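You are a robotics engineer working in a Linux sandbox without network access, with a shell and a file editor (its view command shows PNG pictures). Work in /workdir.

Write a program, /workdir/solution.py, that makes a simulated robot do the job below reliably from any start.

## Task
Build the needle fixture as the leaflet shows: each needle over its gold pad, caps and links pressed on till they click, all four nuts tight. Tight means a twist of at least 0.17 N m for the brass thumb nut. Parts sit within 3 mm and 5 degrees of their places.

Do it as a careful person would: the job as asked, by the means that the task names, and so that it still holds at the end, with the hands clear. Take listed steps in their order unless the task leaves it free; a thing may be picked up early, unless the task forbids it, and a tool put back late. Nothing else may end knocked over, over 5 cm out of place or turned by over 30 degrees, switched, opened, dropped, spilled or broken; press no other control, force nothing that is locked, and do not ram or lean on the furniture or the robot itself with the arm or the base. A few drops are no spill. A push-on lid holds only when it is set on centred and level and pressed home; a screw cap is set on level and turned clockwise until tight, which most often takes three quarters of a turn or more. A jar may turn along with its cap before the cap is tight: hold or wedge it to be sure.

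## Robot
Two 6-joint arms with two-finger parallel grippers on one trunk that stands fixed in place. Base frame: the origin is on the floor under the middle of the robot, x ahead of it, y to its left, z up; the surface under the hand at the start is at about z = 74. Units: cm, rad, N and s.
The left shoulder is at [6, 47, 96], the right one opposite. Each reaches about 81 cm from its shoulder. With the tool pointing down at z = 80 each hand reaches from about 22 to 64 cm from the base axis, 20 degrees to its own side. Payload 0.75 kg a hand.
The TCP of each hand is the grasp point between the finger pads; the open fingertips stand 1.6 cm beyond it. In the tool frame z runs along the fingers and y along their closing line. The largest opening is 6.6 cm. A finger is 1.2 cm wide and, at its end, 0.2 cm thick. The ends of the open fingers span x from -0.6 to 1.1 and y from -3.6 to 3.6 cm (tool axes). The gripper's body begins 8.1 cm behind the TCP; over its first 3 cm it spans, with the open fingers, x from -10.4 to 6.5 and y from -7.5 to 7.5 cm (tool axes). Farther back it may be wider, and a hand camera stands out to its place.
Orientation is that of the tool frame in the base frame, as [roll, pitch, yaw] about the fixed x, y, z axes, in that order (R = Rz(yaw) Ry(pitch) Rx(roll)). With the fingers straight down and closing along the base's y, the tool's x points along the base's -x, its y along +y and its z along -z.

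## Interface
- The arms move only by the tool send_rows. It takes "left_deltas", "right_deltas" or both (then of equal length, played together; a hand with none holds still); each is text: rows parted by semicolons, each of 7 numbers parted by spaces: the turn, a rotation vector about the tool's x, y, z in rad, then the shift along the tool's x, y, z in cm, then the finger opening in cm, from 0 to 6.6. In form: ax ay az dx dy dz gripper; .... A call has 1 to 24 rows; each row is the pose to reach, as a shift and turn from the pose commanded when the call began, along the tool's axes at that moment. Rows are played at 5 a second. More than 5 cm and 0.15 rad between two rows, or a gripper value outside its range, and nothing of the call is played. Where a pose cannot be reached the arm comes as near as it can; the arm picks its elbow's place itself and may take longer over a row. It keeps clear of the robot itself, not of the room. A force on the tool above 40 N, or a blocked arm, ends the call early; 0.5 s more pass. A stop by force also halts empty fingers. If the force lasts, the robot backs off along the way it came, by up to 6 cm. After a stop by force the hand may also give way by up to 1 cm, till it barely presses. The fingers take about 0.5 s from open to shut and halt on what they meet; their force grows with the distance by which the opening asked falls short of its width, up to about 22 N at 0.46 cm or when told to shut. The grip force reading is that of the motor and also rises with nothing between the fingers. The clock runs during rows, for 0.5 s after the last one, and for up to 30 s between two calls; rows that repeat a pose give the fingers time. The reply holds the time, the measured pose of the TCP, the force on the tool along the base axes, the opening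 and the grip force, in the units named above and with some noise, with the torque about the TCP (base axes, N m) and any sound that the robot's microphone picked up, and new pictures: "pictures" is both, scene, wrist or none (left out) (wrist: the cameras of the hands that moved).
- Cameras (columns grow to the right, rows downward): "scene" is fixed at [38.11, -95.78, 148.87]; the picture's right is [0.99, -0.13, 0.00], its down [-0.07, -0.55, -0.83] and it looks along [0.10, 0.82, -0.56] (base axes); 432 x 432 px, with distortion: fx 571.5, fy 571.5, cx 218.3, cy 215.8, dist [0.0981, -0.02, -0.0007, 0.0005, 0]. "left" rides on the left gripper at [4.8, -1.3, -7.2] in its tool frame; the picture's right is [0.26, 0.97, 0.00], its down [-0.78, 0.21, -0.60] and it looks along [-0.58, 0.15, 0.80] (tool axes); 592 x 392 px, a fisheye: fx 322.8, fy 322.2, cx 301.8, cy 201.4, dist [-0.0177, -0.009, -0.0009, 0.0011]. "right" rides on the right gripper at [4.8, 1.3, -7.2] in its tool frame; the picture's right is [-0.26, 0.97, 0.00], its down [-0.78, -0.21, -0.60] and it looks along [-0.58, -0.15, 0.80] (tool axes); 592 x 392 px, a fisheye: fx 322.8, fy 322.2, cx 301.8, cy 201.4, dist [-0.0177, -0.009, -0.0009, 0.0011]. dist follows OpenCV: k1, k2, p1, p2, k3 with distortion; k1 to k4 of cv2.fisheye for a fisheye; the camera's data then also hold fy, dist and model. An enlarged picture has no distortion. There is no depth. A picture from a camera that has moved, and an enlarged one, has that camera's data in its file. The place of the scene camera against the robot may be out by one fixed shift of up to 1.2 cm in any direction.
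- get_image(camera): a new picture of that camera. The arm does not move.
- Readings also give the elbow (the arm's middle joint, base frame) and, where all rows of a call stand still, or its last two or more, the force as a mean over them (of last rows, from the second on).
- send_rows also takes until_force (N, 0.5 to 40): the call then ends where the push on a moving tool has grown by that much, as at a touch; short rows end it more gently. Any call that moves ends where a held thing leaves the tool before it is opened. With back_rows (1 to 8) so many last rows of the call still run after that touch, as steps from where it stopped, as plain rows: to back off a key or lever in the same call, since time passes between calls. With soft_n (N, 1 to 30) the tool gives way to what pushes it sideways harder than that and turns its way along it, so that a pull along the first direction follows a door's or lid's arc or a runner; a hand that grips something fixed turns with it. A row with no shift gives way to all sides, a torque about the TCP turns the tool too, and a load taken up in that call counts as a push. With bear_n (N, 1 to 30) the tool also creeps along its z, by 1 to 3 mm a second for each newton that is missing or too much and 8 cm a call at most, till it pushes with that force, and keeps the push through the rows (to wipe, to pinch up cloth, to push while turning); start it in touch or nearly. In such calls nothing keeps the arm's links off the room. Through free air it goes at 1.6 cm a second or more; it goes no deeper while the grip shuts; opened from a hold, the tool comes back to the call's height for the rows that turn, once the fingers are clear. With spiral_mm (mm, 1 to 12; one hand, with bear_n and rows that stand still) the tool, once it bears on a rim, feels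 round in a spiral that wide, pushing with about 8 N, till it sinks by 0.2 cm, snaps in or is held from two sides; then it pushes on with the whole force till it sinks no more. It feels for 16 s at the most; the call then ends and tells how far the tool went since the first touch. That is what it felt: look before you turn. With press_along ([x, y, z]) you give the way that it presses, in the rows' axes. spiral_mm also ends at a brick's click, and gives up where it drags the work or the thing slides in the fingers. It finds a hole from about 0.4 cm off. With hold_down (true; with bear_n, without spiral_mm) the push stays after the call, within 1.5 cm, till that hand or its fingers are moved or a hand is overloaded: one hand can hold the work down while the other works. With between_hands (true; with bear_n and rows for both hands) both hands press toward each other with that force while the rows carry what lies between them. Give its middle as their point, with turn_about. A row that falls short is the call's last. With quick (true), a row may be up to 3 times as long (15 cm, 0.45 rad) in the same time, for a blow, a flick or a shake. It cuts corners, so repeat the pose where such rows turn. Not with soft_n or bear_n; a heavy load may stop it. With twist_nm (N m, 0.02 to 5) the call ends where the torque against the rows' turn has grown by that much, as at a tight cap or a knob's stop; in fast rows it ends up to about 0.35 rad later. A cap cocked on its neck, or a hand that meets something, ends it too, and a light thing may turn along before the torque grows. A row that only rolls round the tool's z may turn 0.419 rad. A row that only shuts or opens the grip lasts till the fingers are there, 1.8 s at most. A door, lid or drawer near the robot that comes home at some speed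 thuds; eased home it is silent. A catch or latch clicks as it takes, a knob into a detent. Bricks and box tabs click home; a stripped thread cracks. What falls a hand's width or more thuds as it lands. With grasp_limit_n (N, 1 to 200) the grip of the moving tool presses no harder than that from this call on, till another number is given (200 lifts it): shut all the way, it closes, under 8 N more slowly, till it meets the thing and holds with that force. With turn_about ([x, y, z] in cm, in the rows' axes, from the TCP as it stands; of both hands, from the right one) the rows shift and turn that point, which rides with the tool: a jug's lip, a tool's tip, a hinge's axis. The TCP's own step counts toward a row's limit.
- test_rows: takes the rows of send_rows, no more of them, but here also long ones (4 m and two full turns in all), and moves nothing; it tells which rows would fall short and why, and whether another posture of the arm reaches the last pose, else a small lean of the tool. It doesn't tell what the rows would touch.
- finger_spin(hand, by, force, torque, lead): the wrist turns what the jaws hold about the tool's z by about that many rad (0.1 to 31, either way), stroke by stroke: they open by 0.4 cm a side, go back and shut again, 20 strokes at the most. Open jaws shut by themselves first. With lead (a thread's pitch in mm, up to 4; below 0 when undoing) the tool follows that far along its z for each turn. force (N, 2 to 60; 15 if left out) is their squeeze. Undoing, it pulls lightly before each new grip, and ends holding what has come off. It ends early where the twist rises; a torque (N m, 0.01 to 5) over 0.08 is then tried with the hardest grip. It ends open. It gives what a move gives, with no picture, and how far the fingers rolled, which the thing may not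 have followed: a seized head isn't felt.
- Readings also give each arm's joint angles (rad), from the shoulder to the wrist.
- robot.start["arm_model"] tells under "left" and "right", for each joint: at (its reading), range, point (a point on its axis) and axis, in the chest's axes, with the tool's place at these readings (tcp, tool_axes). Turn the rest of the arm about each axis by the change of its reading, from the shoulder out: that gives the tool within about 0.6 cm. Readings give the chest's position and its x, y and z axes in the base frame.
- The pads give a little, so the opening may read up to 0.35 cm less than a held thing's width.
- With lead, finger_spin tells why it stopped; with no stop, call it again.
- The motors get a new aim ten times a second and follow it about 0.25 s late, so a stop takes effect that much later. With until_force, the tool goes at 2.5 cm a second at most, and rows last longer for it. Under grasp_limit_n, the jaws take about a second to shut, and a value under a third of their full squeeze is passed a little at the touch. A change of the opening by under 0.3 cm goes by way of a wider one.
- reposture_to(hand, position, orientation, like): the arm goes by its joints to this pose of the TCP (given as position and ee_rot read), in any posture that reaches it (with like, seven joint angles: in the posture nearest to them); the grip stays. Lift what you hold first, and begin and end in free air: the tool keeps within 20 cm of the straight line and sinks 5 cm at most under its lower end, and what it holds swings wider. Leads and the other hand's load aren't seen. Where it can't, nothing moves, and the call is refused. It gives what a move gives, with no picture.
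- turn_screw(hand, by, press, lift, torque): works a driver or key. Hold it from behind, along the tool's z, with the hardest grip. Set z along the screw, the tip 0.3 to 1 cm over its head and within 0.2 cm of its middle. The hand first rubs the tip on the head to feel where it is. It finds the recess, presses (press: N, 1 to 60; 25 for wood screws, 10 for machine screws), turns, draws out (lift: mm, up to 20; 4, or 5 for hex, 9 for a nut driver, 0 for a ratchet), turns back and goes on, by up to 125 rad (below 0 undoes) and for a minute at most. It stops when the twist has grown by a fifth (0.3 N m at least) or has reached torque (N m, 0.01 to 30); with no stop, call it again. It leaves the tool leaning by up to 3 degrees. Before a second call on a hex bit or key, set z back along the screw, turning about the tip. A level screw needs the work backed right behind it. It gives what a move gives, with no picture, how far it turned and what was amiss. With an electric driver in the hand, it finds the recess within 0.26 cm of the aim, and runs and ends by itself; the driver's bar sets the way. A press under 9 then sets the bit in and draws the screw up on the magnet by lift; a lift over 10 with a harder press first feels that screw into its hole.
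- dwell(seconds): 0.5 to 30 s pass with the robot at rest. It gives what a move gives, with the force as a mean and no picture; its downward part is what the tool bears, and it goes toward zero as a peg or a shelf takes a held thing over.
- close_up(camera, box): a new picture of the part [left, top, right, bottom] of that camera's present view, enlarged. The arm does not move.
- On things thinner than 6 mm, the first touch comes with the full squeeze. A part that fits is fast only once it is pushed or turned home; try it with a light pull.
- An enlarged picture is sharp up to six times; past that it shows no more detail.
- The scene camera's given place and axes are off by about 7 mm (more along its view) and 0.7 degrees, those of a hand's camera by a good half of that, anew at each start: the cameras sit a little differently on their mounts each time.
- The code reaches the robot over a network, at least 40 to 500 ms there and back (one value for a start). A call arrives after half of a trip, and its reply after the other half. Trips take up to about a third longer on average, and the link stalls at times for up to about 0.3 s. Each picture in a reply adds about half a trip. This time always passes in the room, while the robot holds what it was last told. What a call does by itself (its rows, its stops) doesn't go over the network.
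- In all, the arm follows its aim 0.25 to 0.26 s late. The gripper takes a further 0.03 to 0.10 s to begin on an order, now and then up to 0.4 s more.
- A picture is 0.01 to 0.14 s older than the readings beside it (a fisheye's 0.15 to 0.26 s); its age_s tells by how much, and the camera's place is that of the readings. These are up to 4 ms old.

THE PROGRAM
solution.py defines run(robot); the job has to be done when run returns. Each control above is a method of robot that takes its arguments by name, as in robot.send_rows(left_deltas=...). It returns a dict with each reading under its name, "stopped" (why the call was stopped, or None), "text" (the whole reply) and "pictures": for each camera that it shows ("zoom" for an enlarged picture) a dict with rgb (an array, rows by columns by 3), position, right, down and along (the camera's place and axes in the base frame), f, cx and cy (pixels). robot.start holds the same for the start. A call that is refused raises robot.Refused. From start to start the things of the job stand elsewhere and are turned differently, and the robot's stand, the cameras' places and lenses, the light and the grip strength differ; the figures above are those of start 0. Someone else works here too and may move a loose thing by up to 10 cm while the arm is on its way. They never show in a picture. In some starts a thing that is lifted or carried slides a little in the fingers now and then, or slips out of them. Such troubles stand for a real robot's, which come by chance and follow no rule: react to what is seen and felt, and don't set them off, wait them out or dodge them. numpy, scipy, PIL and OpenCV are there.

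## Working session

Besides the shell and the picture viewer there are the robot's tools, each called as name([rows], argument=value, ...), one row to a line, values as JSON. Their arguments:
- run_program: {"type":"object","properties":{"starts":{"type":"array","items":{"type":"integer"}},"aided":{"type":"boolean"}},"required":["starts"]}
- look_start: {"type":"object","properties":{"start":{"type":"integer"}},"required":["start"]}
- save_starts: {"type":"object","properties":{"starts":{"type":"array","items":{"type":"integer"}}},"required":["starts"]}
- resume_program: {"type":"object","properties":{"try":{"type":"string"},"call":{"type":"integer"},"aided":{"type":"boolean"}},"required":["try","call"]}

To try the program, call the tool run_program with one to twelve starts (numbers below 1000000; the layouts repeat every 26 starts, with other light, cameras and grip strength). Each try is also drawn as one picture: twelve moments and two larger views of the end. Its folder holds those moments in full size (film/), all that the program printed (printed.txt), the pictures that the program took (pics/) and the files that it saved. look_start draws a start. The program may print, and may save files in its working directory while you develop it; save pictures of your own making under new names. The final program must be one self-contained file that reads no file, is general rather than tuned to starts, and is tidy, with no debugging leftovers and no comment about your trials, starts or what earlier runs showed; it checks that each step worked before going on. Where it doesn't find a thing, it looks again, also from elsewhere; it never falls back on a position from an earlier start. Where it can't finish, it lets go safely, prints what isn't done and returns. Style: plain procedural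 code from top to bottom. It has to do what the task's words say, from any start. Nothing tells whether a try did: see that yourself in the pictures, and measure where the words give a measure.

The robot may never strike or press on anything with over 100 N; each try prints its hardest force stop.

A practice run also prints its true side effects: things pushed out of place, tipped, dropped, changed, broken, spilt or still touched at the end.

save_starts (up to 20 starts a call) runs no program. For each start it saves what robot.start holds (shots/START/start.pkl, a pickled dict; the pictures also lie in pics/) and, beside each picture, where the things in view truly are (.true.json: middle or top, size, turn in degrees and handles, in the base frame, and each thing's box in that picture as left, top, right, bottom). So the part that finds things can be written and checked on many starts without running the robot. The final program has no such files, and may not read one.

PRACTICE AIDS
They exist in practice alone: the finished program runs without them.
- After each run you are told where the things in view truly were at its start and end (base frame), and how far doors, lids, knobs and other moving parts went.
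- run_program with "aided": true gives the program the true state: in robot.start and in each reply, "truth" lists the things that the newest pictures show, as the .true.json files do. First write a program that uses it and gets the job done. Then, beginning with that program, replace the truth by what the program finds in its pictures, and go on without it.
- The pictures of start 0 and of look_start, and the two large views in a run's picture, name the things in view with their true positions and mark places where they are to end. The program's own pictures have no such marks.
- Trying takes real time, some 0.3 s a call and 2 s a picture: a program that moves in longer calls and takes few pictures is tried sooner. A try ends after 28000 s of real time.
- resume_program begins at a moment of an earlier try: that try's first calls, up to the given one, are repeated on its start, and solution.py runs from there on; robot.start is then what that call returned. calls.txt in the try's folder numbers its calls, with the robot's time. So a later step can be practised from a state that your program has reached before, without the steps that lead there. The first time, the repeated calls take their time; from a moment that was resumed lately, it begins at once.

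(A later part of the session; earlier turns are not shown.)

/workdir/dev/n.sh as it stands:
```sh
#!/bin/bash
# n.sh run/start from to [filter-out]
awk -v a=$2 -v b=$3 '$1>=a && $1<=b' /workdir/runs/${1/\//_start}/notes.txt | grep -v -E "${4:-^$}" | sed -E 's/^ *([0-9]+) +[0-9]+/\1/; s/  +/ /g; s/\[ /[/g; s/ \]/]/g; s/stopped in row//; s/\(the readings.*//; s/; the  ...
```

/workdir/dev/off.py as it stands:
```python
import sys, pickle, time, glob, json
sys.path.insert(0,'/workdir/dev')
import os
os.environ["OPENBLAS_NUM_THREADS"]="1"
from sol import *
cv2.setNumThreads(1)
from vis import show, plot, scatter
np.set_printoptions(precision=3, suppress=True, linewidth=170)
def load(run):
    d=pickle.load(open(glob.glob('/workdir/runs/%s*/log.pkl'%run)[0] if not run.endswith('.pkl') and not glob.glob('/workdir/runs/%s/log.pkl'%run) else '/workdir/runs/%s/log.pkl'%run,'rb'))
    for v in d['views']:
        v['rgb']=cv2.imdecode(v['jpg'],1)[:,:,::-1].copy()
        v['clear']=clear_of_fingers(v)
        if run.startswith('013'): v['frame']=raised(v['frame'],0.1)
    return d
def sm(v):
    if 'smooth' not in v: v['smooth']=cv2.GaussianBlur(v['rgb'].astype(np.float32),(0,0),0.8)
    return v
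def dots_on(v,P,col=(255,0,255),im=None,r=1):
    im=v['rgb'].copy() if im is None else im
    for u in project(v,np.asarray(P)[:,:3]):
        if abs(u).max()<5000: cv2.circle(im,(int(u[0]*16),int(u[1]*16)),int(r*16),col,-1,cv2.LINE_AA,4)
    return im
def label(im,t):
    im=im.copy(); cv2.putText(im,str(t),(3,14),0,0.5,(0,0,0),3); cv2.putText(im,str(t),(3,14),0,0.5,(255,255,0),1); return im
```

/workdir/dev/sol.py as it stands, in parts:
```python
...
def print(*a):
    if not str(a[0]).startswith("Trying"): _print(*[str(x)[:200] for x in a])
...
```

run_program(starts=[28,32,33,34,43,12,13,15,16,18,19,3], aided=true)

```text
start 28: the program ran to its end; ended at 2389 s after 1007 calls; force stops 1, the hardest at 40 N; side effects: none; picture: runs/024_start28/film.png
truly, at the start (base frame, cm): fixture base middle [60.5, -6.5, 76.5], turned -90.0 degrees; board nest middle [44.4, -7.3, 74.6], turned 6.0 degrees; red test board middle [39.6, -17.5, 74.8], turned -75.0 degrees; steel pillar middle [48.3, -32.1, 75.2], turned 167.0 degrees; red needle arm middle [45.6, 1.0, 74.5], turned -51.0 degrees; steel pillar middle [71.2, -22.1, 75.2], turned 89.0 degrees; yellow needle arm middle [52.6, 11.8, 75.9], turned 0.0 degrees; steel pillar middle [45.9, -18.3, 75.2], turned 9.0 degrees; green needle arm middle [38.1, 20.0, 74.5], turned 87.0 degrees; steel pillar middle [73.4, -29.0, 75.2], turned -160.0 degrees; black needle arm middle [60.2, 10.2, 75.6], turned -69.0 degrees; white retaining cap middle [49.5, 20.1, 74.8], turned 27.0 degrees; white retaining cap middle [62.6, -29.7, 74.8], turned 1.0 degrees; brass thumb nut middle [58.4, -24.6, 75.0], turned -124.0 degrees; brass thumb nut middle [47.5, -22.5, 75.0], turned 121.0 degrees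; brass thumb nut middle [65.7, -22.5, 75.0], turned -163.0 degrees
truly, at the end (base frame, cm): fixture base middle [43.3, -18.2, 76.5], turned -126.0 degrees; board nest middle [40.9, -16.4, 75.7], turned 54.0 degrees; red test board middle [41.0, -16.4, 76.9], turned -126.0 degrees; steel pillar middle [51.8, -15.4, 76.3], turned 40.0 degrees; red needle arm middle [48.2, -15.2, 77.3], turned -94.0 degrees; steel pillar middle [43.2, -27.1, 76.3], turned -126.0 degrees; yellow needle arm middle [46.1, -18.0, 77.3], turned -114.0 degrees; steel pillar middle [49.0, -19.3, 76.3], turned 87.0 degrees; green needle arm middle [44.0, -20.9, 77.3], turned -138.0 degrees; steel pillar middle [46.1, -23.2, 76.3], turned -36.0 degrees; black needle arm middle [41.9, -23.7, 77.3], turned -158.0 degrees; white retaining cap middle [37.6, -20.9, 77.2], turned -105.0 degrees; white retaining cap middle [44.2, -11.9, 77.2], turned 85.0 degrees; brass thumb nut middle [51.8, -15.4, 79.4], turned 178.0 degrees; brass thumb nut middle [48.9, -19.3, 79.4], turned 153.0 degrees; brass thumb nut middle [43.3, -27.1, 79.4], turned 135.0 degrees
The fixture is built.
troubles 6 cpu 309 wall 3955 MB 229

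start 32: the program ran to its end; ended at 2353 s after 1082 calls; force stops 1, the hardest at 40 N; side effects: none; picture: runs/024_start32/film.png
truly, at the start (base frame, cm): fixture base middle [55.5, 8.5, 76.5], turned -90.0 degrees; board nest middle [38.0, 14.4, 74.6], turned -90.0 degrees; red test board middle [57.0, -9.2, 74.8], turned -76.0 degrees; steel pillar middle [49.2, -11.4, 75.2], turned 150.0 degrees; red needle arm middle [56.6, 25.5, 75.9], turned -154.0 degrees; steel pillar middle [41.8, -14.9, 75.2], turned -49.0 degrees; yellow needle arm middle [49.1, 26.6, 75.9], turned 11.0 degrees; steel pillar middle [56.3, -18.5, 75.2], turned -108.0 degrees; green needle arm middle [64.0, 36.1, 75.6], turned 172.0 degrees; steel pillar middle [32.0, -4.9, 75.2], turned -46.0 degrees; black needle arm middle [37.7, 18.7, 75.1], turned -52.0 degrees; white retaining cap middle [43.9, -0.9, 74.8], turned -23.0 degrees; white retaining cap middle [38.0, -6.4, 74.8], turned 113.0 degrees; brass thumb nut middle [50.4, -16.1, 75.0], turned 121.0 degrees; brass thumb nut middle [36.7, -16.1, 75.0], turned -173.0 degrees; brass thumb nut middle [36.3, 2.1, 75.0], turned -124.0 degrees
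truly, at the end (base frame, cm): fixture base middle [38.0, -8.4, 76.5], turned -104.0 degrees; board nest middle [35.0, -7.8, 75.7], turned 76.0 degrees; red test board middle [35.0, -7.8, 76.9], turned -104.0 degrees; steel pillar middle [44.7, -2.6, 76.3], turned -160.0 degrees; red needle arm middle [41.3, -3.8, 77.3], turned -72.0 degrees; steel pillar middle [43.6, -7.3, 76.3], turned 28.0 degrees; yellow needle arm middle [40.5, -7.2, 77.3], turned -92.0 degrees; steel pillar middle [41.3, -16.6, 76.3], turned 130.0 degrees; green needle arm middle [39.7, -10.7, 77.3], turned -115.0 degrees; steel pillar middle [42.4, -12.0, 76.3], turned 149.0 degrees; black needle arm middle [38.8, -14.0, 77.3], turned -136.0 degrees; white retaining cap middle [33.7, -13.2, 77.2], turned 52.0 degrees; white retaining cap middle [36.4, -2.3, 77.2], turned -51.0 degrees; brass thumb nut middle [44.7, -2.7, 79.4], turned 160.0 degrees; brass thumb nut middle [42.4, -12.0, 79.4], turned -158.0 degrees; brass thumb nut middle [43.6, -7.3, 79.4], turned -78.0 degrees
The fixture is built.
troubles 3 cpu 334 wall 4171 MB 226

start 33: the program ran to its end; ended at 1472 s after 681 calls; force stops 0; side effects: none; picture: runs/024_start33/film.png
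truly, at the start (base frame, cm): fixture base middle [55.5, -1.5, 76.5], turned -90.0 degrees; board nest middle [41.9, -1.2, 74.6], turned -92.0 degrees; red test board middle [39.8, -13.8, 74.8], turned 161.0 degrees; steel pillar middle [32.2, -19.7, 75.2], turned 161.0 degrees; red needle arm middle [64.6, 26.3, 74.5], turned -168.0 degrees; steel pillar middle [34.3, -2.7, 75.2], turned 156.0 degrees; yellow needle arm middle [48.2, 24.4, 74.5], turned -79.0 degrees; steel pillar middle [59.5, -22.3, 75.2], turned 77.0 degrees; green needle arm middle [46.5, 4.4, 74.6], turned 95.0 degrees; steel pillar middle [51.7, -23.5, 75.2], turned 172.0 degrees; black needle arm middle [52.2, 16.3, 75.9], turned 0.0 degrees; white retaining cap middle [35.0, 4.3, 74.8], turned 25.0 degrees; white retaining cap middle [37.5, -27.5, 74.8], turned -10.0 degrees; brass thumb nut middle [70.6, -23.2, 75.0], turned 35.0 degrees; brass thumb nut middle [65.2, -16.3, 75.0], turned -112.0 degrees; brass thumb nut middle [44.0, -28.6, 75.0], turned 45.0 degrees
truly, at the end (base frame, cm): fixture base middle [41.9, -13.7, 76.5], turned -111.0 degrees; board nest middle [39.1, -12.7, 75.7], turned -110.0 degrees; red test board middle [39.2, -12.6, 76.9], turned -110.0 degrees; steel pillar middle [32.6, -25.4, 75.2], turned -73.0 degrees; red needle arm middle [64.6, 26.3, 74.5], turned -168.0 degrees; steel pillar middle [34.3, -2.7, 75.2], turned 156.0 degrees; yellow needle arm middle [48.2, 24.4, 74.5], turned -79.0 degrees; steel pillar middle [59.5, -22.3, 75.2], turned 77.0 degrees; green needle arm middle [32.3, -3.3, 74.6], turned -100.0 degrees; steel pillar middle [51.7, -23.5, 75.2], turned 172.0 degrees; black needle arm middle [52.2, 16.3, 75.9], turned 0.0 degrees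; white retaining cap middle [37.1, -17.9, 77.2], turned 19.0 degrees; white retaining cap middle [41.0, -7.4, 77.2], turned -1.0 degrees; brass thumb nut middle [70.6, -23.2, 75.0], turned 35.0 degrees; brass thumb nut middle [65.2, -16.3, 75.0], turned -112.0 degrees; brass thumb nut middle [44.0, -28.6, 75.0], turned 45.0 degrees
Stopped: no black link is to be found
Not done: black link, pillar, pillar, pillar, pillar, red arm, yellow arm, green arm, black arm, nut, nut, nut, nut
troubles 1 cpu 321 wall 2606 MB 227

start 34: the program ran to its end; ended at 2191 s after 925 calls; force stops 0; side effects: none; picture: runs/024_start34/film.png
truly, at the start (base frame, cm): fixture base middle [55.5, -1.5, 76.5], turned -90.0 degrees; board nest middle [41.5, 3.7, 74.6], turned -87.0 degrees; red test board middle [40.8, -11.3, 74.8], turned -98.0 degrees; steel pillar middle [52.2, -22.3, 75.2], turned 131.0 degrees; red needle arm middle [68.5, 26.4, 74.5], turned -63.0 degrees; steel pillar middle [63.9, -16.2, 75.2], turned -117.0 degrees; yellow needle arm middle [43.0, 9.0, 75.4], turned 30.0 degrees; steel pillar middle [56.7, -23.1, 75.2], turned -38.0 degrees; green needle arm middle [60.9, 14.6, 76.0], turned -9.0 degrees; steel pillar middle [46.7, -16.7, 75.2], turned -160.0 degrees; black needle arm middle [52.2, 16.3, 75.9], turned 0.0 degrees; white retaining cap middle [32.7, 4.4, 74.8], turned -107.0 degrees; white retaining cap middle [33.7, -2.8, 74.8], turned -24.0 degrees; brass thumb nut middle [41.9, -24.6, 75.0], turned 7.0 degrees; brass thumb nut middle [34.1, -11.8, 75.0], turned -51.0 degrees; brass thumb nut middle [56.3, -17.5, 75.0], turned -170.0 degrees
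truly, at the end (base frame, cm): fixture base middle [40.2, -13.9, 76.5], turned -118.0 degrees; board nest middle [37.6, -12.5, 75.7], turned -118.0 degrees; red test board middle [37.6, -12.5, 76.9], turned -118.0 degrees; steel pillar middle [43.7, -18.4, 76.3], turned -5.0 degrees; red needle arm middle [44.5, -10.2, 77.3], turned -85.0 degrees; steel pillar middle [41.5, -22.7, 76.3], turned 20.0 degrees; yellow needle arm middle [42.9, -13.3, 77.3], turned -106.0 degrees; steel pillar middle [45.9, -14.1, 76.3], turned -52.0 degrees; green needle arm middle [41.3, -16.5, 77.3], turned -130.0 degrees; steel pillar middle [48.1, -9.9, 76.3], turned -77.0 degrees; black needle arm middle [39.6, -19.6, 77.3], turned -149.0 degrees; white retaining cap middle [34.9, -17.5, 77.2], turned 45.0 degrees; white retaining cap middle [40.1, -7.6, 77.2], turned -66.0 degrees; brass thumb nut middle [48.1, -9.9, 79.4], turned -46.0 degrees; brass thumb nut middle [45.9, -14.2, 79.4], turned -105.0 degrees; brass thumb nut middle [41.5, -22.7, 79.4], turned -41.0 degrees
The fixture is built.
troubles 5 cpu 334 wall 3835 MB 223

start 43: the program ran to its end; ended at 1665 s after 786 calls; force stops 0; side effects: none; picture: runs/024_start43/film.png
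truly, at the start (base frame, cm): fixture base middle [50.5, -16.5, 76.5], turned -90.0 degrees; board nest middle [32.7, -38.2, 74.6], turned -142.0 degrees; red test board middle [32.3, -25.2, 74.8], turned -95.0 degrees; steel pillar middle [61.2, -11.1, 75.2], turned 3.0 degrees; red needle arm middle [55.0, 7.8, 74.5], turned -85.0 degrees; steel pillar middle [46.8, -40.7, 75.2], turned -167.0 degrees; yellow needle arm middle [37.9, -11.1, 74.5], turned -78.0 degrees; steel pillar middle [28.8, -10.2, 75.2], turned -93.0 degrees; green needle arm middle [55.8, 0.6, 75.9], turned -1.0 degrees; steel pillar middle [55.3, -29.6, 75.2], turned -99.0 degrees; black needle arm middle [48.8, -0.7, 75.1], turned 172.0 degrees; white retaining cap middle [47.3, -33.4, 74.8], turned -19.0 degrees; white retaining cap middle [33.5, -5.6, 74.8], turned -83.0 degrees; brass thumb nut middle [30.1, -14.7, 75.0], turned -169.0 degrees; brass thumb nut middle [36.2, -16.1, 75.0], turned 134.0 degrees; brass thumb nut middle [55.2, -38.5, 75.0], turned 80.0 degrees
truly, at the end (base frame, cm): fixture base middle [46.2, -19.4, 76.5], turned -103.0 degrees; board nest middle [43.3, -18.8, 75.7], turned -103.0 degrees; red test board middle [43.4, -18.7, 76.9], turned -103.0 degrees; steel pillar middle [49.7, -27.6, 76.3], turned 168.0 degrees; red needle arm middle [49.5, -14.8, 77.3], turned -70.0 degrees; steel pillar middle [51.8, -18.2, 76.3], turned 164.0 degrees; yellow needle arm middle [48.7, -18.2, 77.3], turned -91.0 degrees; steel pillar middle [50.8, -22.9, 76.3], turned 137.0 degrees; green needle arm middle [47.9, -21.7, 77.3], turned -115.0 degrees; steel pillar middle [52.9, -13.6, 76.3], turned -71.0 degrees; black needle arm middle [48.8, -0.7, 75.1],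 turned 172.0 degrees; white retaining cap middle [42.0, -24.3, 77.2], turned 28.0 degrees; white retaining cap middle [44.5, -13.3, 77.2], turned -49.0 degrees; brass thumb nut middle [30.1, -14.7, 75.0], turned -169.0 degrees; brass thumb nut middle [36.2, -16.1, 75.0], turned 134.0 degrees; brass thumb nut middle [55.2, -38.5, 75.0], turned 80.0 degrees
Stopped: no black arm is to be found
Not done: black arm, nut, nut, nut, nut
troubles 1 cpu 515 wall 3108 MB 221

start 12: the program ran to its end; ended at 2004 s after 937 calls; force stops 0; side effects: none; picture: runs/024_start12/film.png
truly, at the start (base frame, cm): fixture base middle [55.5, -11.5, 76.5], turned -90.0 degrees; board nest middle [42.7, -8.4, 74.6], turned -83.0 degrees; red test board middle [37.2, -22.8, 74.8], turned -9.0 degrees; steel pillar middle [40.0, -34.7, 75.2], turned 140.0 degrees; red needle arm middle [61.6, 6.3, 74.7], turned 92.0 degrees; steel pillar middle [45.2, -19.7, 75.2], turned -163.0 degrees; yellow needle arm middle [33.5, -10.0, 74.5], turned -53.0 degrees; steel pillar middle [64.5, -30.3, 75.2], turned -123.0 degrees; green needle arm middle [62.7, 14.2, 74.5], turned -70.0 degrees; steel pillar middle [44.0, -37.1, 75.2], turned 14.0 degrees; black needle arm middle [52.2, 6.3, 75.9], turned 0.0 degrees; white retaining cap middle [33.6, -31.3, 74.8], turned -25.0 degrees; white retaining cap middle [35.0, -16.1, 74.8], turned -90.0 degrees; brass thumb nut middle [54.0, -32.9, 75.0], turned 17.0 degrees; brass thumb nut middle [51.9, -27.2, 75.0], turned 18.0 degrees; brass thumb nut middle [45.1, -25.9, 75.0], turned 145.0 degrees
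truly, at the end (base frame, cm): fixture base middle [44.4, -18.9, 76.5], turned -112.0 degrees; board nest middle [41.6, -17.8, 75.7], turned -112.0 degrees; red test board middle [41.5, -17.8, 76.9], turned -112.0 degrees; steel pillar middle [48.2, -23.1, 76.3], turned 82.0 degrees; red needle arm middle [48.4, -14.8, 77.3], turned -80.0 degrees; steel pillar middle [52.0, -14.2, 76.3], turned -135.0 degrees; yellow needle arm middle [47.1, -18.1, 77.3], turned -100.0 degrees; steel pillar middle [46.4, -27.5, 76.3], turned 49.0 degrees; green needle arm middle [45.7, -21.3, 77.3], turned -124.0 degrees; steel pillar middle [50.1, -18.7, 76.3], turned -74.0 degrees; black needle arm middle [44.3, -24.6, 77.3], turned -145.0 degrees; white retaining cap middle [39.5, -22.9, 77.2], turned -18.0 degrees; white retaining cap middle [43.7, -12.5, 77.2], turned -127.0 degrees; brass thumb nut middle [48.3, -23.1, 79.4], turned 58.0 degrees; brass thumb nut middle [51.9, -14.2, 79.4], turned 141.0 degrees; brass thumb nut middle [50.1, -18.6, 79.4], turned 161.0 degrees
The fixture is built.
troubles 9 cpu 281 wall 3645 MB 217

start 13: the program ran to its end; ended at 1571 s after 822 calls; force stops 0; side effects: none; picture: runs/024_start13/film.png
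truly, at the start (base frame, cm): fixture base middle [55.5, 8.5, 76.5], turned -90.0 degrees; board nest middle [41.5, 13.7, 74.6], turned -87.0 degrees; red test board middle [35.3, -1.0, 74.8], turned -14.0 degrees; steel pillar middle [59.6, -13.3, 75.2], turned 126.0 degrees; red needle arm middle [48.5, 31.9, 75.9], turned -176.0 degrees; steel pillar middle [53.5, -7.1, 75.2], turned -77.0 degrees; yellow needle arm middle [41.2, 18.8, 75.1], turned 115.0 degrees; steel pillar middle [57.5, -9.2, 75.2], turned -64.0 degrees; green needle arm middle [57.7, 28.3, 75.8], turned -127.0 degrees; steel pillar middle [42.4, -2.4, 75.2], turned -88.0 degrees; black needle arm middle [71.9, 36.0, 74.5], turned 173.0 degrees; white retaining cap middle [33.1, 11.3, 74.8], turned -68.0 degrees; white retaining cap middle [33.8, -17.2, 74.8], turned -179.0 degrees; brass thumb nut middle [43.7, -11.5, 75.0], turned 157.0 degrees; brass thumb nut middle [49.3, -11.4, 75.0], turned 176.0 degrees; brass thumb nut middle [33.2, -7.4, 75.0], turned 98.0 degrees
truly, at the end (base frame, cm): fixture base middle [38.8, -9.6, 76.5], turned -100.0 degrees; board nest middle [35.9, -9.0, 75.7], turned 80.0 degrees; red test board middle [35.9, -9.0, 76.9], turned -100.0 degrees; steel pillar middle [43.5, -12.8, 76.3], turned 146.0 degrees; red needle arm middle [48.5, 31.9, 75.9], turned -176.0 degrees; steel pillar middle [38.8, -20.5, 74.7], turned -100.0 degrees; yellow needle arm middle [41.1, -30.0, 74.5], turned -97.0 degrees; steel pillar middle [45.2, -3.3, 76.3], turned -32.0 degrees; green needle arm middle [57.7, 28.3, 75.8], turned -127.0 degrees; steel pillar middle [44.3, -8.1, 76.3], turned 170.0 degrees; black needle arm middle [71.9, 36.0, 74.5], turned 173.0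 degrees; white retaining cap middle [34.8, -14.5, 77.2], turned 70.0 degrees; white retaining cap middle [36.8, -3.5, 77.2], turned -55.0 degrees; brass thumb nut middle [49.6, -30.2, 75.0], turned 69.0 degrees; brass thumb nut middle [38.8, -24.3, 75.0], turned -116.0 degrees; brass thumb nut middle [31.9, -22.0, 75.0], turned 177.0 degrees
Stopped: no pillar is to be found
Not done: pillar, red arm, yellow arm, green arm, black arm, nut, nut, nut, nut
troubles 2 cpu 361 wall 2919 MB 228

start 15: the program ran to its end; ended at 2813 s after 1168 calls; force stops 0; side effects: none; picture: runs/024_start15/film.png
truly, at the start (base frame, cm): fixture base middle [55.5, -1.5, 76.5], turned -90.0 degrees; board nest middle [41.5, 3.7, 74.6], turned -87.0 degrees; red test board middle [41.1, -9.9, 74.8], turned -102.0 degrees; steel pillar middle [57.6, -15.8, 75.2], turned -36.0 degrees; red needle arm middle [56.8, 16.3, 75.9], turned 0.0 degrees; steel pillar middle [32.6, -19.2, 75.2], turned 92.0 degrees; yellow needle arm middle [62.8, 27.7, 74.5], turned 112.0 degrees; steel pillar middle [49.8, -18.0, 75.2], turned -167.0 degrees; green needle arm middle [49.8, 17.5, 75.0], turned 94.0 degrees; steel pillar middle [53.7, -17.0, 75.2], turned 139.0 degrees; black needle arm middle [41.8, 5.6, 75.1], turned -142.0 degrees; white retaining cap middle [33.4, 9.5, 74.8], turned -102.0 degrees; white retaining cap middle [32.8, -0.7, 74.8], turned -27.0 degrees; brass thumb nut middle [65.6, -19.3, 75.0], turned -158.0 degrees; brass thumb nut middle [39.0, -24.1, 75.0], turned 74.0 degrees; brass thumb nut middle [33.3, -28.9, 75.0], turned -77.0 degrees
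truly, at the end (base frame, cm): fixture base middle [42.6, -16.1, 76.5], turned -103.0 degrees; board nest middle [39.7, -15.5, 75.7], turned -103.0 degrees; red test board middle [39.8, -15.4, 76.9], turned -103.0 degrees; steel pillar middle [47.1, -19.6, 76.3], turned -54.0 degrees; red needle arm middle [45.9, -11.5, 77.3], turned -71.0 degrees; steel pillar middle [49.4, -10.3, 76.3], turned -172.0 degrees; yellow needle arm middle [45.1, -15.0, 77.3], turned -91.0 degrees; steel pillar middle [46.0, -24.3, 76.3], turned -39.0 degrees; green needle arm middle [44.3, -18.3, 77.3], turned -115.0 degrees; steel pillar middle [48.2, -14.9, 76.3], turned 139.0 degrees; black needle arm middle [43.5, -21.7, 77.3], turned -135.0 degrees; white retaining cap middle [38.4, -20.9, 77.2], turned -53.0 degrees; white retaining cap middle [41.0, -10.0, 77.2], turned -9.0 degrees; brass thumb nut middle [46.0, -24.3, 79.4], turned -142.0 degrees; brass thumb nut middle [47.1, -19.7, 79.4], turned -155.0 degrees; brass thumb nut middle [48.2, -15.0, 79.4], turned -24.0 degrees
The fixture is built.
troubles 2 cpu 490 wall 4808 MB 220

start 16: the program ran to its end; ended at 2101 s after 911 calls; force stops 0; side effects: none; picture: runs/024_start16/film.png
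truly, at the start (base frame, cm): fixture base middle [55.5, -1.5, 76.5], turned -90.0 degrees; board nest middle [41.6, 1.5, 74.6], turned -78.0 degrees; red test board middle [40.3, -13.1, 74.8], turned -20.0 degrees; steel pillar middle [35.0, -26.3, 75.2], turned -13.0 degrees; red needle arm middle [56.8, 16.3, 75.9], turned 0.0 degrees; steel pillar middle [32.3, 5.7, 75.2], turned 42.0 degrees; yellow needle arm middle [38.4, 8.8, 74.5], turned 124.0 degrees; steel pillar middle [41.6, -25.8, 75.2], turned 75.0 degrees; green needle arm middle [61.4, 16.8, 75.9], turned 0.0 degrees; steel pillar middle [48.1, -14.4, 75.2], turned -140.0 degrees; black needle arm middle [46.6, 14.8, 75.9], turned 12.0 degrees; white retaining cap middle [49.6, -22.1, 74.8], turned -53.0 degrees; white retaining cap middle [31.2, -11.8, 74.8], turned -119.0 degrees; brass thumb nut middle [65.7, -15.0, 75.0], turned 171.0 degrees; brass thumb nut middle [55.9, -19.7, 75.0], turned -40.0 degrees; brass thumb nut middle [67.6, -24.0, 75.0], turned 125.0 degrees
truly, at the end (base frame, cm): fixture base middle [42.3, -15.3, 76.5], turned -108.0 degrees; board nest middle [39.5, -14.3, 75.7], turned -108.0 degrees; red test board middle [39.5, -14.3, 76.9], turned -108.0 degrees; steel pillar middle [46.5, -19.2, 76.3], turned -61.0 degrees; red needle arm middle [46.0, -11.0, 77.3], turned -76.0 degrees; steel pillar middle [45.0, -23.7, 76.3], turned 20.0 degrees; yellow needle arm middle [44.9, -14.3, 77.3], turned -96.0 degrees; steel pillar middle [48.0, -14.6, 76.3], turned 105.0 degrees; green needle arm middle [43.8, -17.6, 77.3], turned -120.0 degrees; steel pillar middle [49.5, -10.1, 76.3], turned 79.0 degrees; black needle arm middle [42.7, -21.0, 77.3], turned -141.0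 degrees; white retaining cap middle [41.2, -9.0, 77.2], turned 123.0 degrees; white retaining cap middle [37.7, -19.7, 77.2], turned -153.0 degrees; brass thumb nut middle [46.5, -19.2, 79.4], turned -11.0 degrees; brass thumb nut middle [49.5, -10.1, 79.4], turned 3.0 degrees; brass thumb nut middle [45.0, -23.8, 79.4], turned 169.0 degrees
The fixture is built.
troubles 2 cpu 265 wall 3588 MB 227

start 18: the program ran to its end; ended at 1819 s after 872 calls; force stops 0; side effects: none; picture: runs/024_start18/film.png
truly, at the start (base frame, cm): fixture base middle [55.5, -1.5, 76.5], turned -90.0 degrees; board nest middle [36.8, 2.3, 74.6], turned -154.0 degrees; red test board middle [40.6, -8.8, 74.8], turned 179.0 degrees; steel pillar middle [54.1, -19.9, 75.2], turned -170.0 degrees; red needle arm middle [56.8, 16.3, 75.9], turned 0.0 degrees; steel pillar middle [48.0, -16.0, 75.2], turned -136.0 degrees; yellow needle arm middle [68.2, 25.8, 74.5], turned -154.0 degrees; steel pillar middle [64.0, -21.8, 75.2], turned -114.0 degrees; green needle arm middle [43.8, 1.0, 74.5], turned -37.0 degrees; steel pillar middle [44.9, -21.2, 75.2], turned -108.0 degrees; black needle arm middle [49.2, 19.9, 75.9], turned -130.0 degrees; white retaining cap middle [39.6, -16.1, 74.8], turned -100.0 degrees; white retaining cap middle [52.4, -27.2, 74.8], turned 151.0 degrees; brass thumb nut middle [32.3, -12.0, 75.0], turned -85.0 degrees; brass thumb nut middle [59.7, -24.1, 75.0], turned 73.0 degrees; brass thumb nut middle [63.0, -16.7, 75.0], turned -145.0 degrees
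truly, at the end (base frame, cm): fixture base middle [40.2, -13.6, 76.5], turned -118.0 degrees; board nest middle [37.5, -12.3, 75.7], turned -118.0 degrees; red test board middle [37.6, -12.3, 76.9], turned -118.0 degrees; steel pillar middle [48.2, -9.6, 76.3], turned 140.0 degrees; red needle arm middle [44.6, -9.9, 77.3], turned -85.0 degrees; steel pillar middle [45.9, -13.9, 76.3], turned -134.0 degrees; yellow needle arm middle [42.9, -13.1, 77.3], turned -106.0 degrees; steel pillar middle [41.5, -22.4, 76.3], turned 83.0 degrees; green needle arm middle [41.3, -16.2, 77.3], turned -130.0 degrees; steel pillar middle [43.7, -18.1, 76.3], turned -102.0 degrees; black needle arm middle [39.7, -19.3, 77.3], turned -150.0 degrees; white retaining cap middle [40.1, -7.3, 77.2], turned 113.0 degrees; white retaining cap middle [35.0, -17.2, 77.2], turned 169.0 degrees; brass thumb nut middle [48.2, -9.6, 79.4], turned -44.0 degrees; brass thumb nut middle [43.7, -18.1, 79.4], turned 26.0 degrees; brass thumb nut middle [41.5, -22.4, 79.4], turned -94.0 degrees
The fixture is built.
troubles 2 cpu 279 wall 3337 MB 223

start 19: the program ran to its end; ended at 1458 s after 717 calls; force stops 0; side effects: none; picture: runs/024_start19/film.png
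truly, at the start (base frame, cm): fixture base middle [55.5, -1.5, 76.5], turned -90.0 degrees; board nest middle [41.5, 3.7, 74.6], turned -87.0 degrees; red test board middle [41.7, -8.9, 74.8], turned -88.0 degrees; steel pillar middle [33.1, -23.2, 75.2], turned 133.0 degrees; red needle arm middle [59.8, 15.9, 75.8], turned -124.0 degrees; steel pillar middle [61.6, -21.3, 75.2], turned 122.0 degrees; yellow needle arm middle [37.9, 5.0, 75.1], turned -16.0 degrees; steel pillar middle [58.0, -14.8, 75.2], turned -58.0 degrees; green needle arm middle [73.3, 24.7, 74.5], turned -108.0 degrees; steel pillar middle [62.2, -15.7, 75.2], turned -172.0 degrees; black needle arm middle [52.2, 16.3, 75.9], turned 0.0 degrees; white retaining cap middle [40.9, -20.6, 74.8], turned 109.0 degrees; white retaining cap middle [32.9, -2.1, 74.8], turned -98.0 degrees; brass thumb nut middle [34.7, -15.4, 75.0], turned 73.0 degrees; brass thumb nut middle [48.2, -17.8, 75.0], turned -123.0 degrees; brass thumb nut middle [41.1, -27.8, 75.0], turned -64.0 degrees
truly, at the end (base frame, cm): fixture base middle [42.4, -3.4, 76.5], turned -159.0 degrees; board nest middle [41.3, -0.6, 75.7], turned -159.0 degrees; red test board middle [41.3, -0.6, 76.9], turned -159.0 degrees; steel pillar middle [51.0, -5.8, 76.3], turned 167.0 degrees; red needle arm middle [48.1, -3.6, 77.3], turned -127.0 degrees; steel pillar middle [37.5, -10.9, 76.3], turned -107.0 degrees; yellow needle arm middle [44.8, -4.8, 77.3], turned -148.0 degrees; steel pillar middle [46.5, -7.5, 76.3], turned 94.0 degrees; green needle arm middle [41.5, -6.1, 77.3], turned -172.0 degrees; steel pillar middle [42.0, -9.1, 76.3], turned -168.0 degrees; black needle arm middle [38.2, -7.3, 77.3], turned 168.0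 degrees; white retaining cap middle [46.5, 1.4, 77.2], turned -97.0 degrees; white retaining cap middle [36.1, -2.6, 77.2], turned 99.0 degrees; brass thumb nut middle [46.4, -28.1, 75.0], turned -16.0 degrees; brass thumb nut middle [32.9, -28.9, 75.0], turned 180.0 degrees; brass thumb nut middle [41.1, -27.8, 75.0], turned -64.0 degrees
Stopped: the base is not to be found
Not done: nut, nut, nut, nut
troubles 3 cpu 275 wall 2675 MB 222

start 3: the program ran to its end; ended at 2335 s after 919 calls; force stops 0; side effects: none; picture: runs/024_start3/film.png
truly, at the start (base frame, cm): fixture base middle [55.5, -6.5, 76.5], turned -90.0 degrees; board nest middle [41.1, -0.6, 74.6], turned -90.0 degrees; red test board middle [41.9, -14.0, 74.8], turned -88.0 degrees; steel pillar middle [58.6, -20.7, 75.2], turned 168.0 degrees; red needle arm middle [59.2, 11.4, 75.9], turned 2.0 degrees; steel pillar middle [50.8, -33.3, 75.2], turned -39.0 degrees; yellow needle arm middle [30.8, 1.3, 74.5], turned -179.0 degrees; steel pillar middle [40.5, -21.5, 75.2], turned 65.0 degrees; green needle arm middle [47.4, 11.5, 75.6], turned -166.0 degrees; steel pillar middle [55.9, -24.6, 75.2], turned 159.0 degrees; black needle arm middle [39.2, 4.6, 74.9], turned 74.0 degrees; white retaining cap middle [33.7, -6.0, 74.8], turned 12.0 degrees; white retaining cap middle [35.4, -19.0, 74.8], turned -54.0 degrees; brass thumb nut middle [36.1, -29.4, 75.0], turned 51.0 degrees; brass thumb nut middle [48.8, -20.2, 75.0], turned 102.0 degrees; brass thumb nut middle [44.0, -28.8, 75.0], turned -155.0 degrees
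truly, at the end (base frame, cm): fixture base middle [43.1, -16.6, 76.5], turned -120.0 degrees; board nest middle [40.5, -15.1, 75.7], turned -121.0 degrees; red test board middle [40.6, -15.1, 76.9], turned -120.0 degrees; steel pillar middle [51.3, -13.0, 76.3], turned -171.0 degrees; red needle arm middle [47.6, -13.1, 77.3], turned -88.0 degrees; steel pillar middle [43.9, -25.4, 76.3], turned 151.0 degrees; yellow needle arm middle [45.9, -16.2, 77.3], turned -109.0 degrees; steel pillar middle [48.8, -17.1, 76.3], turned 7.0 degrees; green needle arm middle [44.1, -19.2, 77.3], turned -133.0 degrees; steel pillar middle [46.3, -21.3, 76.3], turned 142.0 degrees; black needle arm middle [42.3, -22.2, 77.3], turned -153.0 degrees; white retaining cap middle [37.7, -19.9, 77.2], turned 10.0 degrees; white retaining cap middle [43.3, -10.3, 77.2], turned -38.0 degrees; brass thumb nut middle [48.8, -17.2, 79.4], turned 87.0 degrees; brass thumb nut middle [51.2, -13.0, 79.4], turned 103.0 degrees; brass thumb nut middle [44.0, -25.5, 79.4], turned -172.0 degrees
The fixture is built.
troubles 4 cpu 296 wall 3903 MB 227
```

```bash
cd /workdir/dev; for s in 28 32 33 34 43 12 13 15 16 18 19 3; do echo == $s; W=130 ./n.sh 024/$s 0 2000 | grep -E "TROUBLE|search|False|heard: [^s]|base at" | tr '\n' ';' | sed 's/TROUBLE //g'; echo; done
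```

```text
== 28
180 the fingers didn't get hold of the nut ;183 the nut doesn't lie as it did ;183 search nut 2;247 base at [45.1 -17.7] -22 out -0.8;345 search black link 2;497 the pillar won't go in ;532 the fingers didn't get hold of the pillar ;728  4 (left hand): the force on the tool passed its limit at 40 N ;984 the base isn't where it was ;
== 32
105  5 (left hand): the held thing left the tool;106 search black arm 2;363 base at [39.1 -11.3] -8 out -1.1;642 the red arm won't go in ;875 the base isn't where it was ;898 base at [38.8 -11.1] -18 out -1.4;
== 33
190 search green arm 2;249 base at [42.2 -14.8] -22 out -1.3;387 the black link isn't in place ;387 search black link 2;397 search black link 4;417 search black link 14;472 search black link 14;534 search black link 2;547 search black link 4;563 search black link 14;618 search black link 14;
== 34
116 search yellow arm 2;269 base at [41.2 -13.6] -23 out -1.5;538 search yellow arm 2;587 the fingers didn't get hold of the green arm ;593 the fingers didn't get hold of the green arm ;593 search green arm 2;610 the fingers didn't get hold of the green arm ;616 the fingers didn't get hold of the green arm ;616 search green arm 2;672 the black arm doesn't lie as it did ;672 search black arm 2;
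== 43
106 search black arm 14;172 search black arm 14;349 base at [46.4 -19.9] -13 out -1.2;431 the black link doesn't lie as it did ;431 search black link 2;669 search black arm 14;721 search black arm 14;
== 12
222 base at [45.6 -19.6] -18 out -1.7;270 the fingers didn't get hold of the red link ;276 the fingers didn't get hold of the red link ;276 search red link 2;290 the fingers didn't get hold of the red link ;296 the fingers didn't get hold of the red link ;296 search red link 2;457 the fingers didn't get hold of the pillar ;460 the pillar doesn't lie as it did ;460 search pillar 2;522 the fingers didn't get hold of the red arm ;528 the fingers didn't get hold of the red arm ;528 search red arm 2;546 the fingers didn't get hold of the red arm ;877 base at [45.1 -18.5] -19 out -1.5;
== 13
119 the nest doesn't lie as it did ;119 search nest 2;272  9 (right hand): the held thing left the tool;273 search pillar 2;284 search pillar 4;302 search pillar 14;361 search pillar 14;486 base at [38.5 -10.3] -11 out -0.9;672 search pillar 2;681 search pillar 4;706 search pillar 14;765 search pillar 14;
== 15
120 search black arm 14;207 search black arm 14;329 the black arm doesn't lie as it did ;329 search black arm 2;439 base at [42.6 -14.6] -8 out -1.0;901 the black arm won't go in ;
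== 16
113 the fingers didn't get hold of the nest ;118 the nest doesn't lie as it did ;118 search nest 2;289 base at [43.2 -15.4] -15 out -0.9;
== 18
138 the fingers didn't get hold of the board ;141 the board doesn't lie as it did ;141 search board 2;272 base at [40.3 -12.2] -22 out -1.2;
== 19
163 the fingers didn't get hold of the board ;166 the board doesn't lie as it did ;166 search board 2;295 base at [41.1 -13.2] -20 out -1.1;698 the base isn't where it was ;
== 3
250 base at [43.2 -16.4] -22 out -1.7;425 the fingers didn't get hold of the pillar ;428 the pillar doesn't lie as it did ;428 search pillar 2;496  7 (left hand): the held thing left the tool;497 search red arm 2;624 the black arm doesn't lie as it did ;624 search black arm 2;650 search black arm 2;
```

```bash
cd /workdir/dev; W=150 ./n.sh 024/19 650 720 "blotch|settle"; echo; W=150 ./n.sh 024/32 835 900 "blotch|settle|regrip"
```

```text
650 at grip [0.09 0.04 0.01]
651 shut 1.60 of 1.79
654 dots #151 21 [-0.04 -0.1 -0.02] [-0.1 0.1 -0.]
654 in hand #151 [0.65 0.6 0.6 0.54] w 1.60 [-0. -0. 0.11 0. 0.1 0.3]
658 dots #152 26 [-0.03 0.02 -0.04] [-0.1 0.2 -0.]
658 in hand #152 [0.67 0.62 0.62 0.57] w 1.60 [-0. -0.02 0.11 0. 0.1 1.5]
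658 off [0.05 0.02 1.83]
659 sink to 1.00 [0. 0.02 0.82] w 1.60 F [2. 2. 1.] Mz 0.05 
660 sink to 0.30 [0.06 -0.02 0.29] w 1.60 F [-2. -2. 1.] Mz -0.11 
661 sink to -0.05 [0.08 0. 0.03] w 1.60 F [-6. -3. 1.] Mz -0.14 
665 dots #153 34 [0.1 0.11 -0.03] [-0.1 -0.2 -0.]
665 check #153 0.72 [-0.05 -0.03 -0.] [-0. -0. 0.8] truth [2.23 -5.26 2.2]
665 FITTED black arm True
665 direct nut 0.5
665 take nut right [50.5 -27. 74.9] lean 0 x 0.0 w 2.38 span 2.38 cost 0.0
667 seen #154 0.80 [-0.01 -0.04 -0.] [-0. 0. 0.]
670 at grip [0.12 -0.05 -0.06]
671 shut 2.31 of 2.38
674 dots #155 20 [0.03 0.02 -0.03] [0.1 0.2 0.2]
674 in hand #155 [0.77 0.75 0.75 0.67] w 2.31 [0.1 -0.01 -0.06 0. 0.1 -0.]
678 dots #156 15 [0.1 0.08 -0.06] [0. 0.2 -0.]
678 in hand #156 [0.73 0.69 0.69 0.61] w 2.31 [0.1 -0.01 -0.06 0. 0.1 -0.]
678 off [-0.1 -0. 1.12]
679 sink to 0.45 [-0.02 0.02 0.61] w 2.31 F [7. 8. 7.] Mz 0.02 
680 stroke 0.41 q5 2.74 z 3.93 w 2.24 F [-6. -6. 5.] Mz 0.09 
681 regrip [0.17 0.17 0.02]
682 -> [-0.02 -0.08 -0.49]
684 stroke 0.41 q5 -1.11 z 3.22 w 1.98 F [4. 3. 2.] Mz 0.01  7 (right hand): the torque grew by the amount
687 stroke 0.10 q5 2.75 z 3.33 w 0.02 F [5. 5. 1.] Mz 0.03 
688 regrip [2.78 -3.66 -0.23]
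689 -> [2.63 -3.51 -0.29]
698 TROUBLE the base isn't where it was 
716 STOPPED Traceback (most recent call last):

836 stroke 0.41 q5 2.74 z 3.84 w 2.23 F [4. 4. -0.] Mz 0.09 
838 -> [-0.18 -0.06 -0.27]
840 stroke 0.41 q5 2.75 z 3.41 w 2.29 F [7. 6. -0.] Mz 0.06 
843 stroke 0.41 q5 2.75 z 3.56 w 2.19 F [2. 3. 0.] Mz 0.06 
845 -> [-0.11 -0.06 -0.16]
847 stroke 0.41 q5 2.74 z 3.51 w 2.28 F [4. 3. 0.] Mz 0.00 
850 stroke 0.41 q5 -0.95 z 3.77 w 2.22 F [-2. -2. 0.] Mz -0.24  7 (right hand): the torque grew by the amount
853 stroke 0.10 q5 2.77 z 3.81 w 2.24 F [-3. -3. 0.] Mz 0.17 
855 -> [0.05 0. -0.21]
857 stroke 0.41 q5 -2.72 z 3.50 w 2.20 F [9. 11. 0.] Mz -0.18  3 (right hand): the torque grew by the amount
860 stroke 0.10 q5 2.75 z 3.37 w 2.21 F [-4. -5. 0.] Mz 0.28 
862 -> [-0.33 -0.16 -0.61]
864 stroke 0.41 q5 -2.68 z 3.06 w 2.08 F [12. 13. 2.] Mz -0.36  3 (right hand): the torque grew by the amount
867 stroke 0.10 q5 2.75 z 3.35 w 0.00 F [-9. -12. 0.] Mz 0.00 
875 TROUBLE the base isn't where it was 
878 drag plan 28.1 right 8 [38.3 -10.7] -11 []
878 pull 8 cost 2.1 lean 0 along 0.78
880 dots #180 20 [-0.03 -0.02 0.01] [0.1 0. -0.]
882 at grip [-0.03 -0.04 0.18]
883 shut 2.90 of 2.98
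885 dragged [0.8 -1.99 -0.46] w 2.92 F [3. 14. -6.] Mz 0.70 
886 dragged [0.31 -0.49 -0.48] w 2.94 F [2. 17. 0.] Mz 0.81 
898 base at [38.8 -11.1] -18 out -1.4
900 dots #186 20 [0.02 -0.04 0.02] [0.2 0.1 0.]
900 check #186 0.81 [-0.01 0.04 -0.] [0. -0. 0.] truth [5.21 7.24 4.3]
900 FITTED nut True
900 direct nut 0.5
900 take nut right [41.4 -31. 74.9] lean 0 x 0.0 w 2.38 span 2.38 cost 0.0
```

View /workdir/runs/024_start19/film.png

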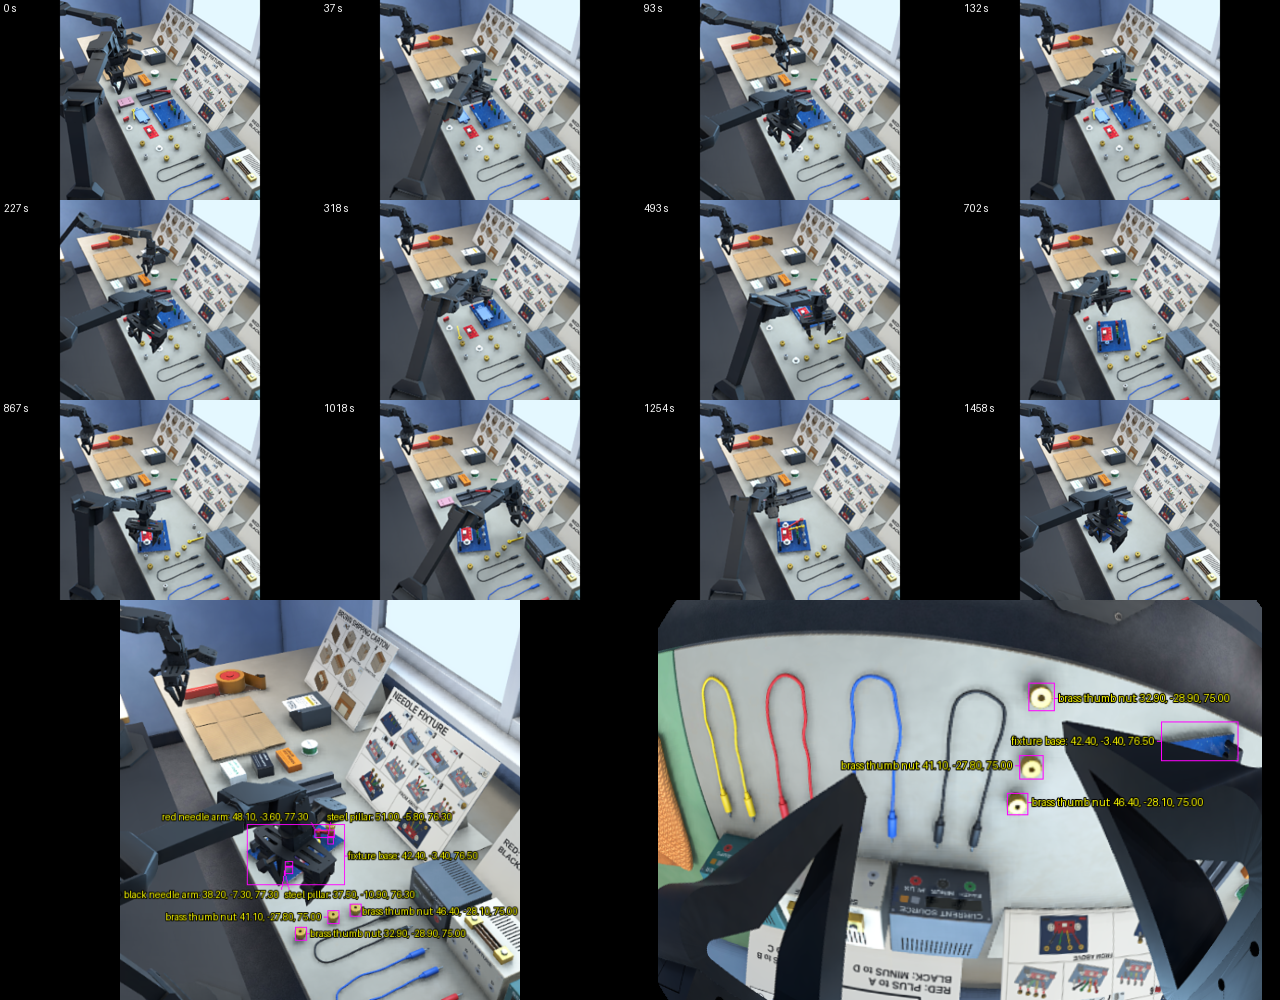

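```bash
cd /workdir/dev; cat > y7.py <<'E'
from off import *
for run,a,b in (('024_start19',679,691),('024_start32',853,868)):
    d=pickle.load(open('/workdir/runs/%s/log.pkl'%run,'rb')); arm=d['bench']['arms'][0]
    for s in d['sent']:
        if a<=s['call']<=b: print(s['call'],s['tip'][:3,3].round(2),'w %.2f'%s['w'],'q-cmd',((s['q']-s['cmd'])*1000).round(0),'q5 %.2f'%s['q'][5],s['F'].round(2),(s['stopped'] or '')[:50])
E
python3 y7.py; sed -n 680,690p ../runs/024_start19/calls.txt | cut -c1-260; cat ../runs/024_start*/notes.txt | grep -E "stroke" | awk '{z=$8; w=$10; k=sprintf("%.1f",z); n[k]++; if (w<2.12) m[k]++} END {for (k in n) print k, n[k], m[k]+0}' | sort -n
```

```text
679 [48.29 -8.28 79.18] w 2.31 q-cmd [ 0. 18. -2.  0. 15. -0.] q5 -0.36 [ 6.8   7.5   6.9  -0.16  0.29  0.02] 
680 [48.43 -7.92 79.03] w 2.24 q-cmd [-1. 15.  9. -0. 15. -7.] q5 2.74 [-5.6  -5.5   5.3  -0.11  0.06  0.09] 
681 [48.89 -7.83 78.86] w 3.35 q-cmd [-1. 19.  6. -1. -4.  5.] q5 -2.74 [ 6.    5.7   0.3  -0.1   0.21 -0.03] 
682 [48.71 -8.08 78.35] w 3.35 q-cmd [-0. 39.  6.  1. -2. -3.] q5 -2.75 [14.4  13.9  -4.4  -0.26  0.11  0.06] 
683 [48.68 -8.07 78.35] w 2.05 q-cmd [ -1.  27.  16.   3. -10.  -4.] q5 -2.75 [ 9.6   8.6   0.5  -0.07  0.25  0.  ] 
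684 [48.63 -9.23 78.32] w 1.98 q-cmd [  -9.   26.   19.   -9.    5. 2422.] q5 -1.11 [ 3.7   3.    2.1  -0.19  0.34  0.01] stopped in row 7 (right hand): the torque grew by 
685 [47.93 -8.34 78.43] w 3.26 q-cmd [  18.   19.   11.  -21.   -5. -335.] q5 1.06 [ 4.    4.    1.1  -0.05  0.21 -0.01] stopped in row 9 (right hand): the arm was blocked
686 [47.89 -8.09 78.51] w 0.02 q-cmd [ 3. 22.  6. -0.  2. -3.] q5 1.40 [ 2.3   3.7   1.1  -0.12  0.13 -0.01] 
687 [48.21 -7.92 78.43] w 0.02 q-cmd [ 4. 23.  7.  3. -0. -5.] q5 2.75 [ 4.9   4.8   1.3  -0.12  0.15  0.03] 
688 [ 51.52 -11.68  78.61] w 3.14 q-cmd [-71.  15.  17. -20. -11.  31.] q5 -2.71 [ 4.6  -8.9  -0.3   0.17 -0.04 -0.29] 
689 [ 51.37 -11.54  78.55] w 3.07 q-cmd [-68.  23.   2. -27.  15.  -2.] q5 -2.66 [ 8.7  -5.5   5.2  -0.09  0.17  0.05] 
690 [ 50.34 -10.03  78.55] w 0.01 q-cmd [-39.  31.   1. -13.   8.   8.] q5 -2.66 [11.8   2.5   2.   -0.14  0.11 -0.05] 
691 [ 50.99 -10.86  78.6 ] w 3.41 q-cmd [-56.  29.   3. -18.   8.   4.] q5 -2.66 [ 8.8  -2.4   1.6   0.02  0.09  0.  ] 
853 [45.27 -4.85 78.91] w 2.24 q-cmd [  2.  20.   9.  -2.   2. -46.] q5 2.77 [-3.1  -2.7   0.1   0.14 -0.18  0.17] 
854 [45.55 -5.03 78.95] w 3.26 q-cmd [ -1.  20.   8.   1.   3. -27.] q5 -2.73 [-1.6  -1.9   0.    0.07 -0.09  0.01] 
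855 [45.68 -4.75 78.65] w 3.26 q-cmd [ -2.  22.   2.  -0.   6. -25.] q5 -2.75 [ 3.1   4.2   1.4  -0.15  0.15  0.01] 
856 [45.68 -4.73 78.58] w 2.20 q-cmd [ -1.  30.   2.   2.  -0. -25.] q5 -2.75 [ 1.1   1.1  -0.1   0.11 -0.23  0.  ] 
857 [45.92 -4.77 78.6 ] w 2.20 q-cmd [ -4.  30.   2.   1.  -7. 792.] q5 -2.72 [ 8.6  11.3   0.4  -0.19  0.21 -0.18] stopped in row 3 (right hand): the torque grew by 
858 [45.16 -4.95 78.48] w 3.27 q-cmd [  3.  22.  11.  -2.   8. -34.] q5 1.37 [-1.2  -1.1  -0.1  -0.07  0.09  0.04] 
859 [45.14 -5.05 78.44] w 2.26 q-cmd [  2.  22.  14.  -3.   9. -61.] q5 1.37 [ 2.3   2.3   3.   -0.03  0.12  0.26] 
860 [45.42 -4.41 78.47] w 2.21 q-cmd [  6.  24.   9.   1.  -1. -65.] q5 2.75 [-4.2  -4.6   0.2   0.08  0.    0.28] 
861 [45.68 -4.75 78.58] w 3.31 q-cmd [  4.  23.   7.  -2.   9. -24.] q5 -2.71 [-6.6  -6.4  -0.2   0.09 -0.1  -0.05] 
862 [45.3  -4.92 78.25] w 3.31 q-cmd [  2.  38.  10.  -1.   4. -22.] q5 -2.73 [13.9  14.1  -3.6  -0.15  0.16  0.  ] 
863 [45.33 -4.98 78.19] w 2.10 q-cmd [  1.  30.  15.   1.   1. -26.] q5 -2.73 [ 9.7   9.4  -0.2  -0.35  0.07  0.  ] 
864 [45.49 -4.95 78.16] w 2.08 q-cmd [ -0.  30.  16.  -0.  -7. 824.] q5 -2.68 [12.4  13.    2.3  -0.41  0.03 -0.36] stopped in row 3 (right hand): the torque grew by 
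865 [45.36 -5.99 78.39] w 3.29 q-cmd [  -3.   17.   10.  -28.   15. -824.] q5 0.58 [ 0.1   1.2   1.   -0.09 -0.02 -0.04] stopped in row 12 (right hand): the force on the t
866 [45.64 -5.96 78.34] w 0.00 q-cmd [ -8.  21.  10.   5.  -5. -10.] q5 1.39 [-1.5  -0.6   1.    0.01  0.07 -0.02] 
867 [45.91 -5.84 78.45] w 0.00 q-cmd [ -8.  21.   6.   4.   4. -10.] q5 2.75 [ -9.4  -11.6    0.4    0.1   -0.15   0.  ] 
868 [45.89 -5.79 78.21] w 3.56 q-cmd [ -8.  22.  14.   6.  -8. -10.] q5 2.75 [ 6.2   6.9  -0.6  -0.11  0.22  0.01] 
680 1386.8 s send_rows
681 1390.6 s send_rows
682 1391.8 s send_rows
683 1393.0 s send_rows
684 1395.0 s send_rows
685 1397.7 s send_rows
686 1399.0 s send_rows
687 1402.8 s send_rows
688 1406.8 s send_rows
689 1409.9 s send_rows
690 1411.3 s send_rows
3.1 1 1
3.2 1 1
3.3 1 1
3.4 5 1
3.5 17 2
3.6 69 3
3.7 87 6
3.8 64 4
3.9 38 1
4.0 8 1
4.1 13 0
4.2 14 0
4.3 1 0
```

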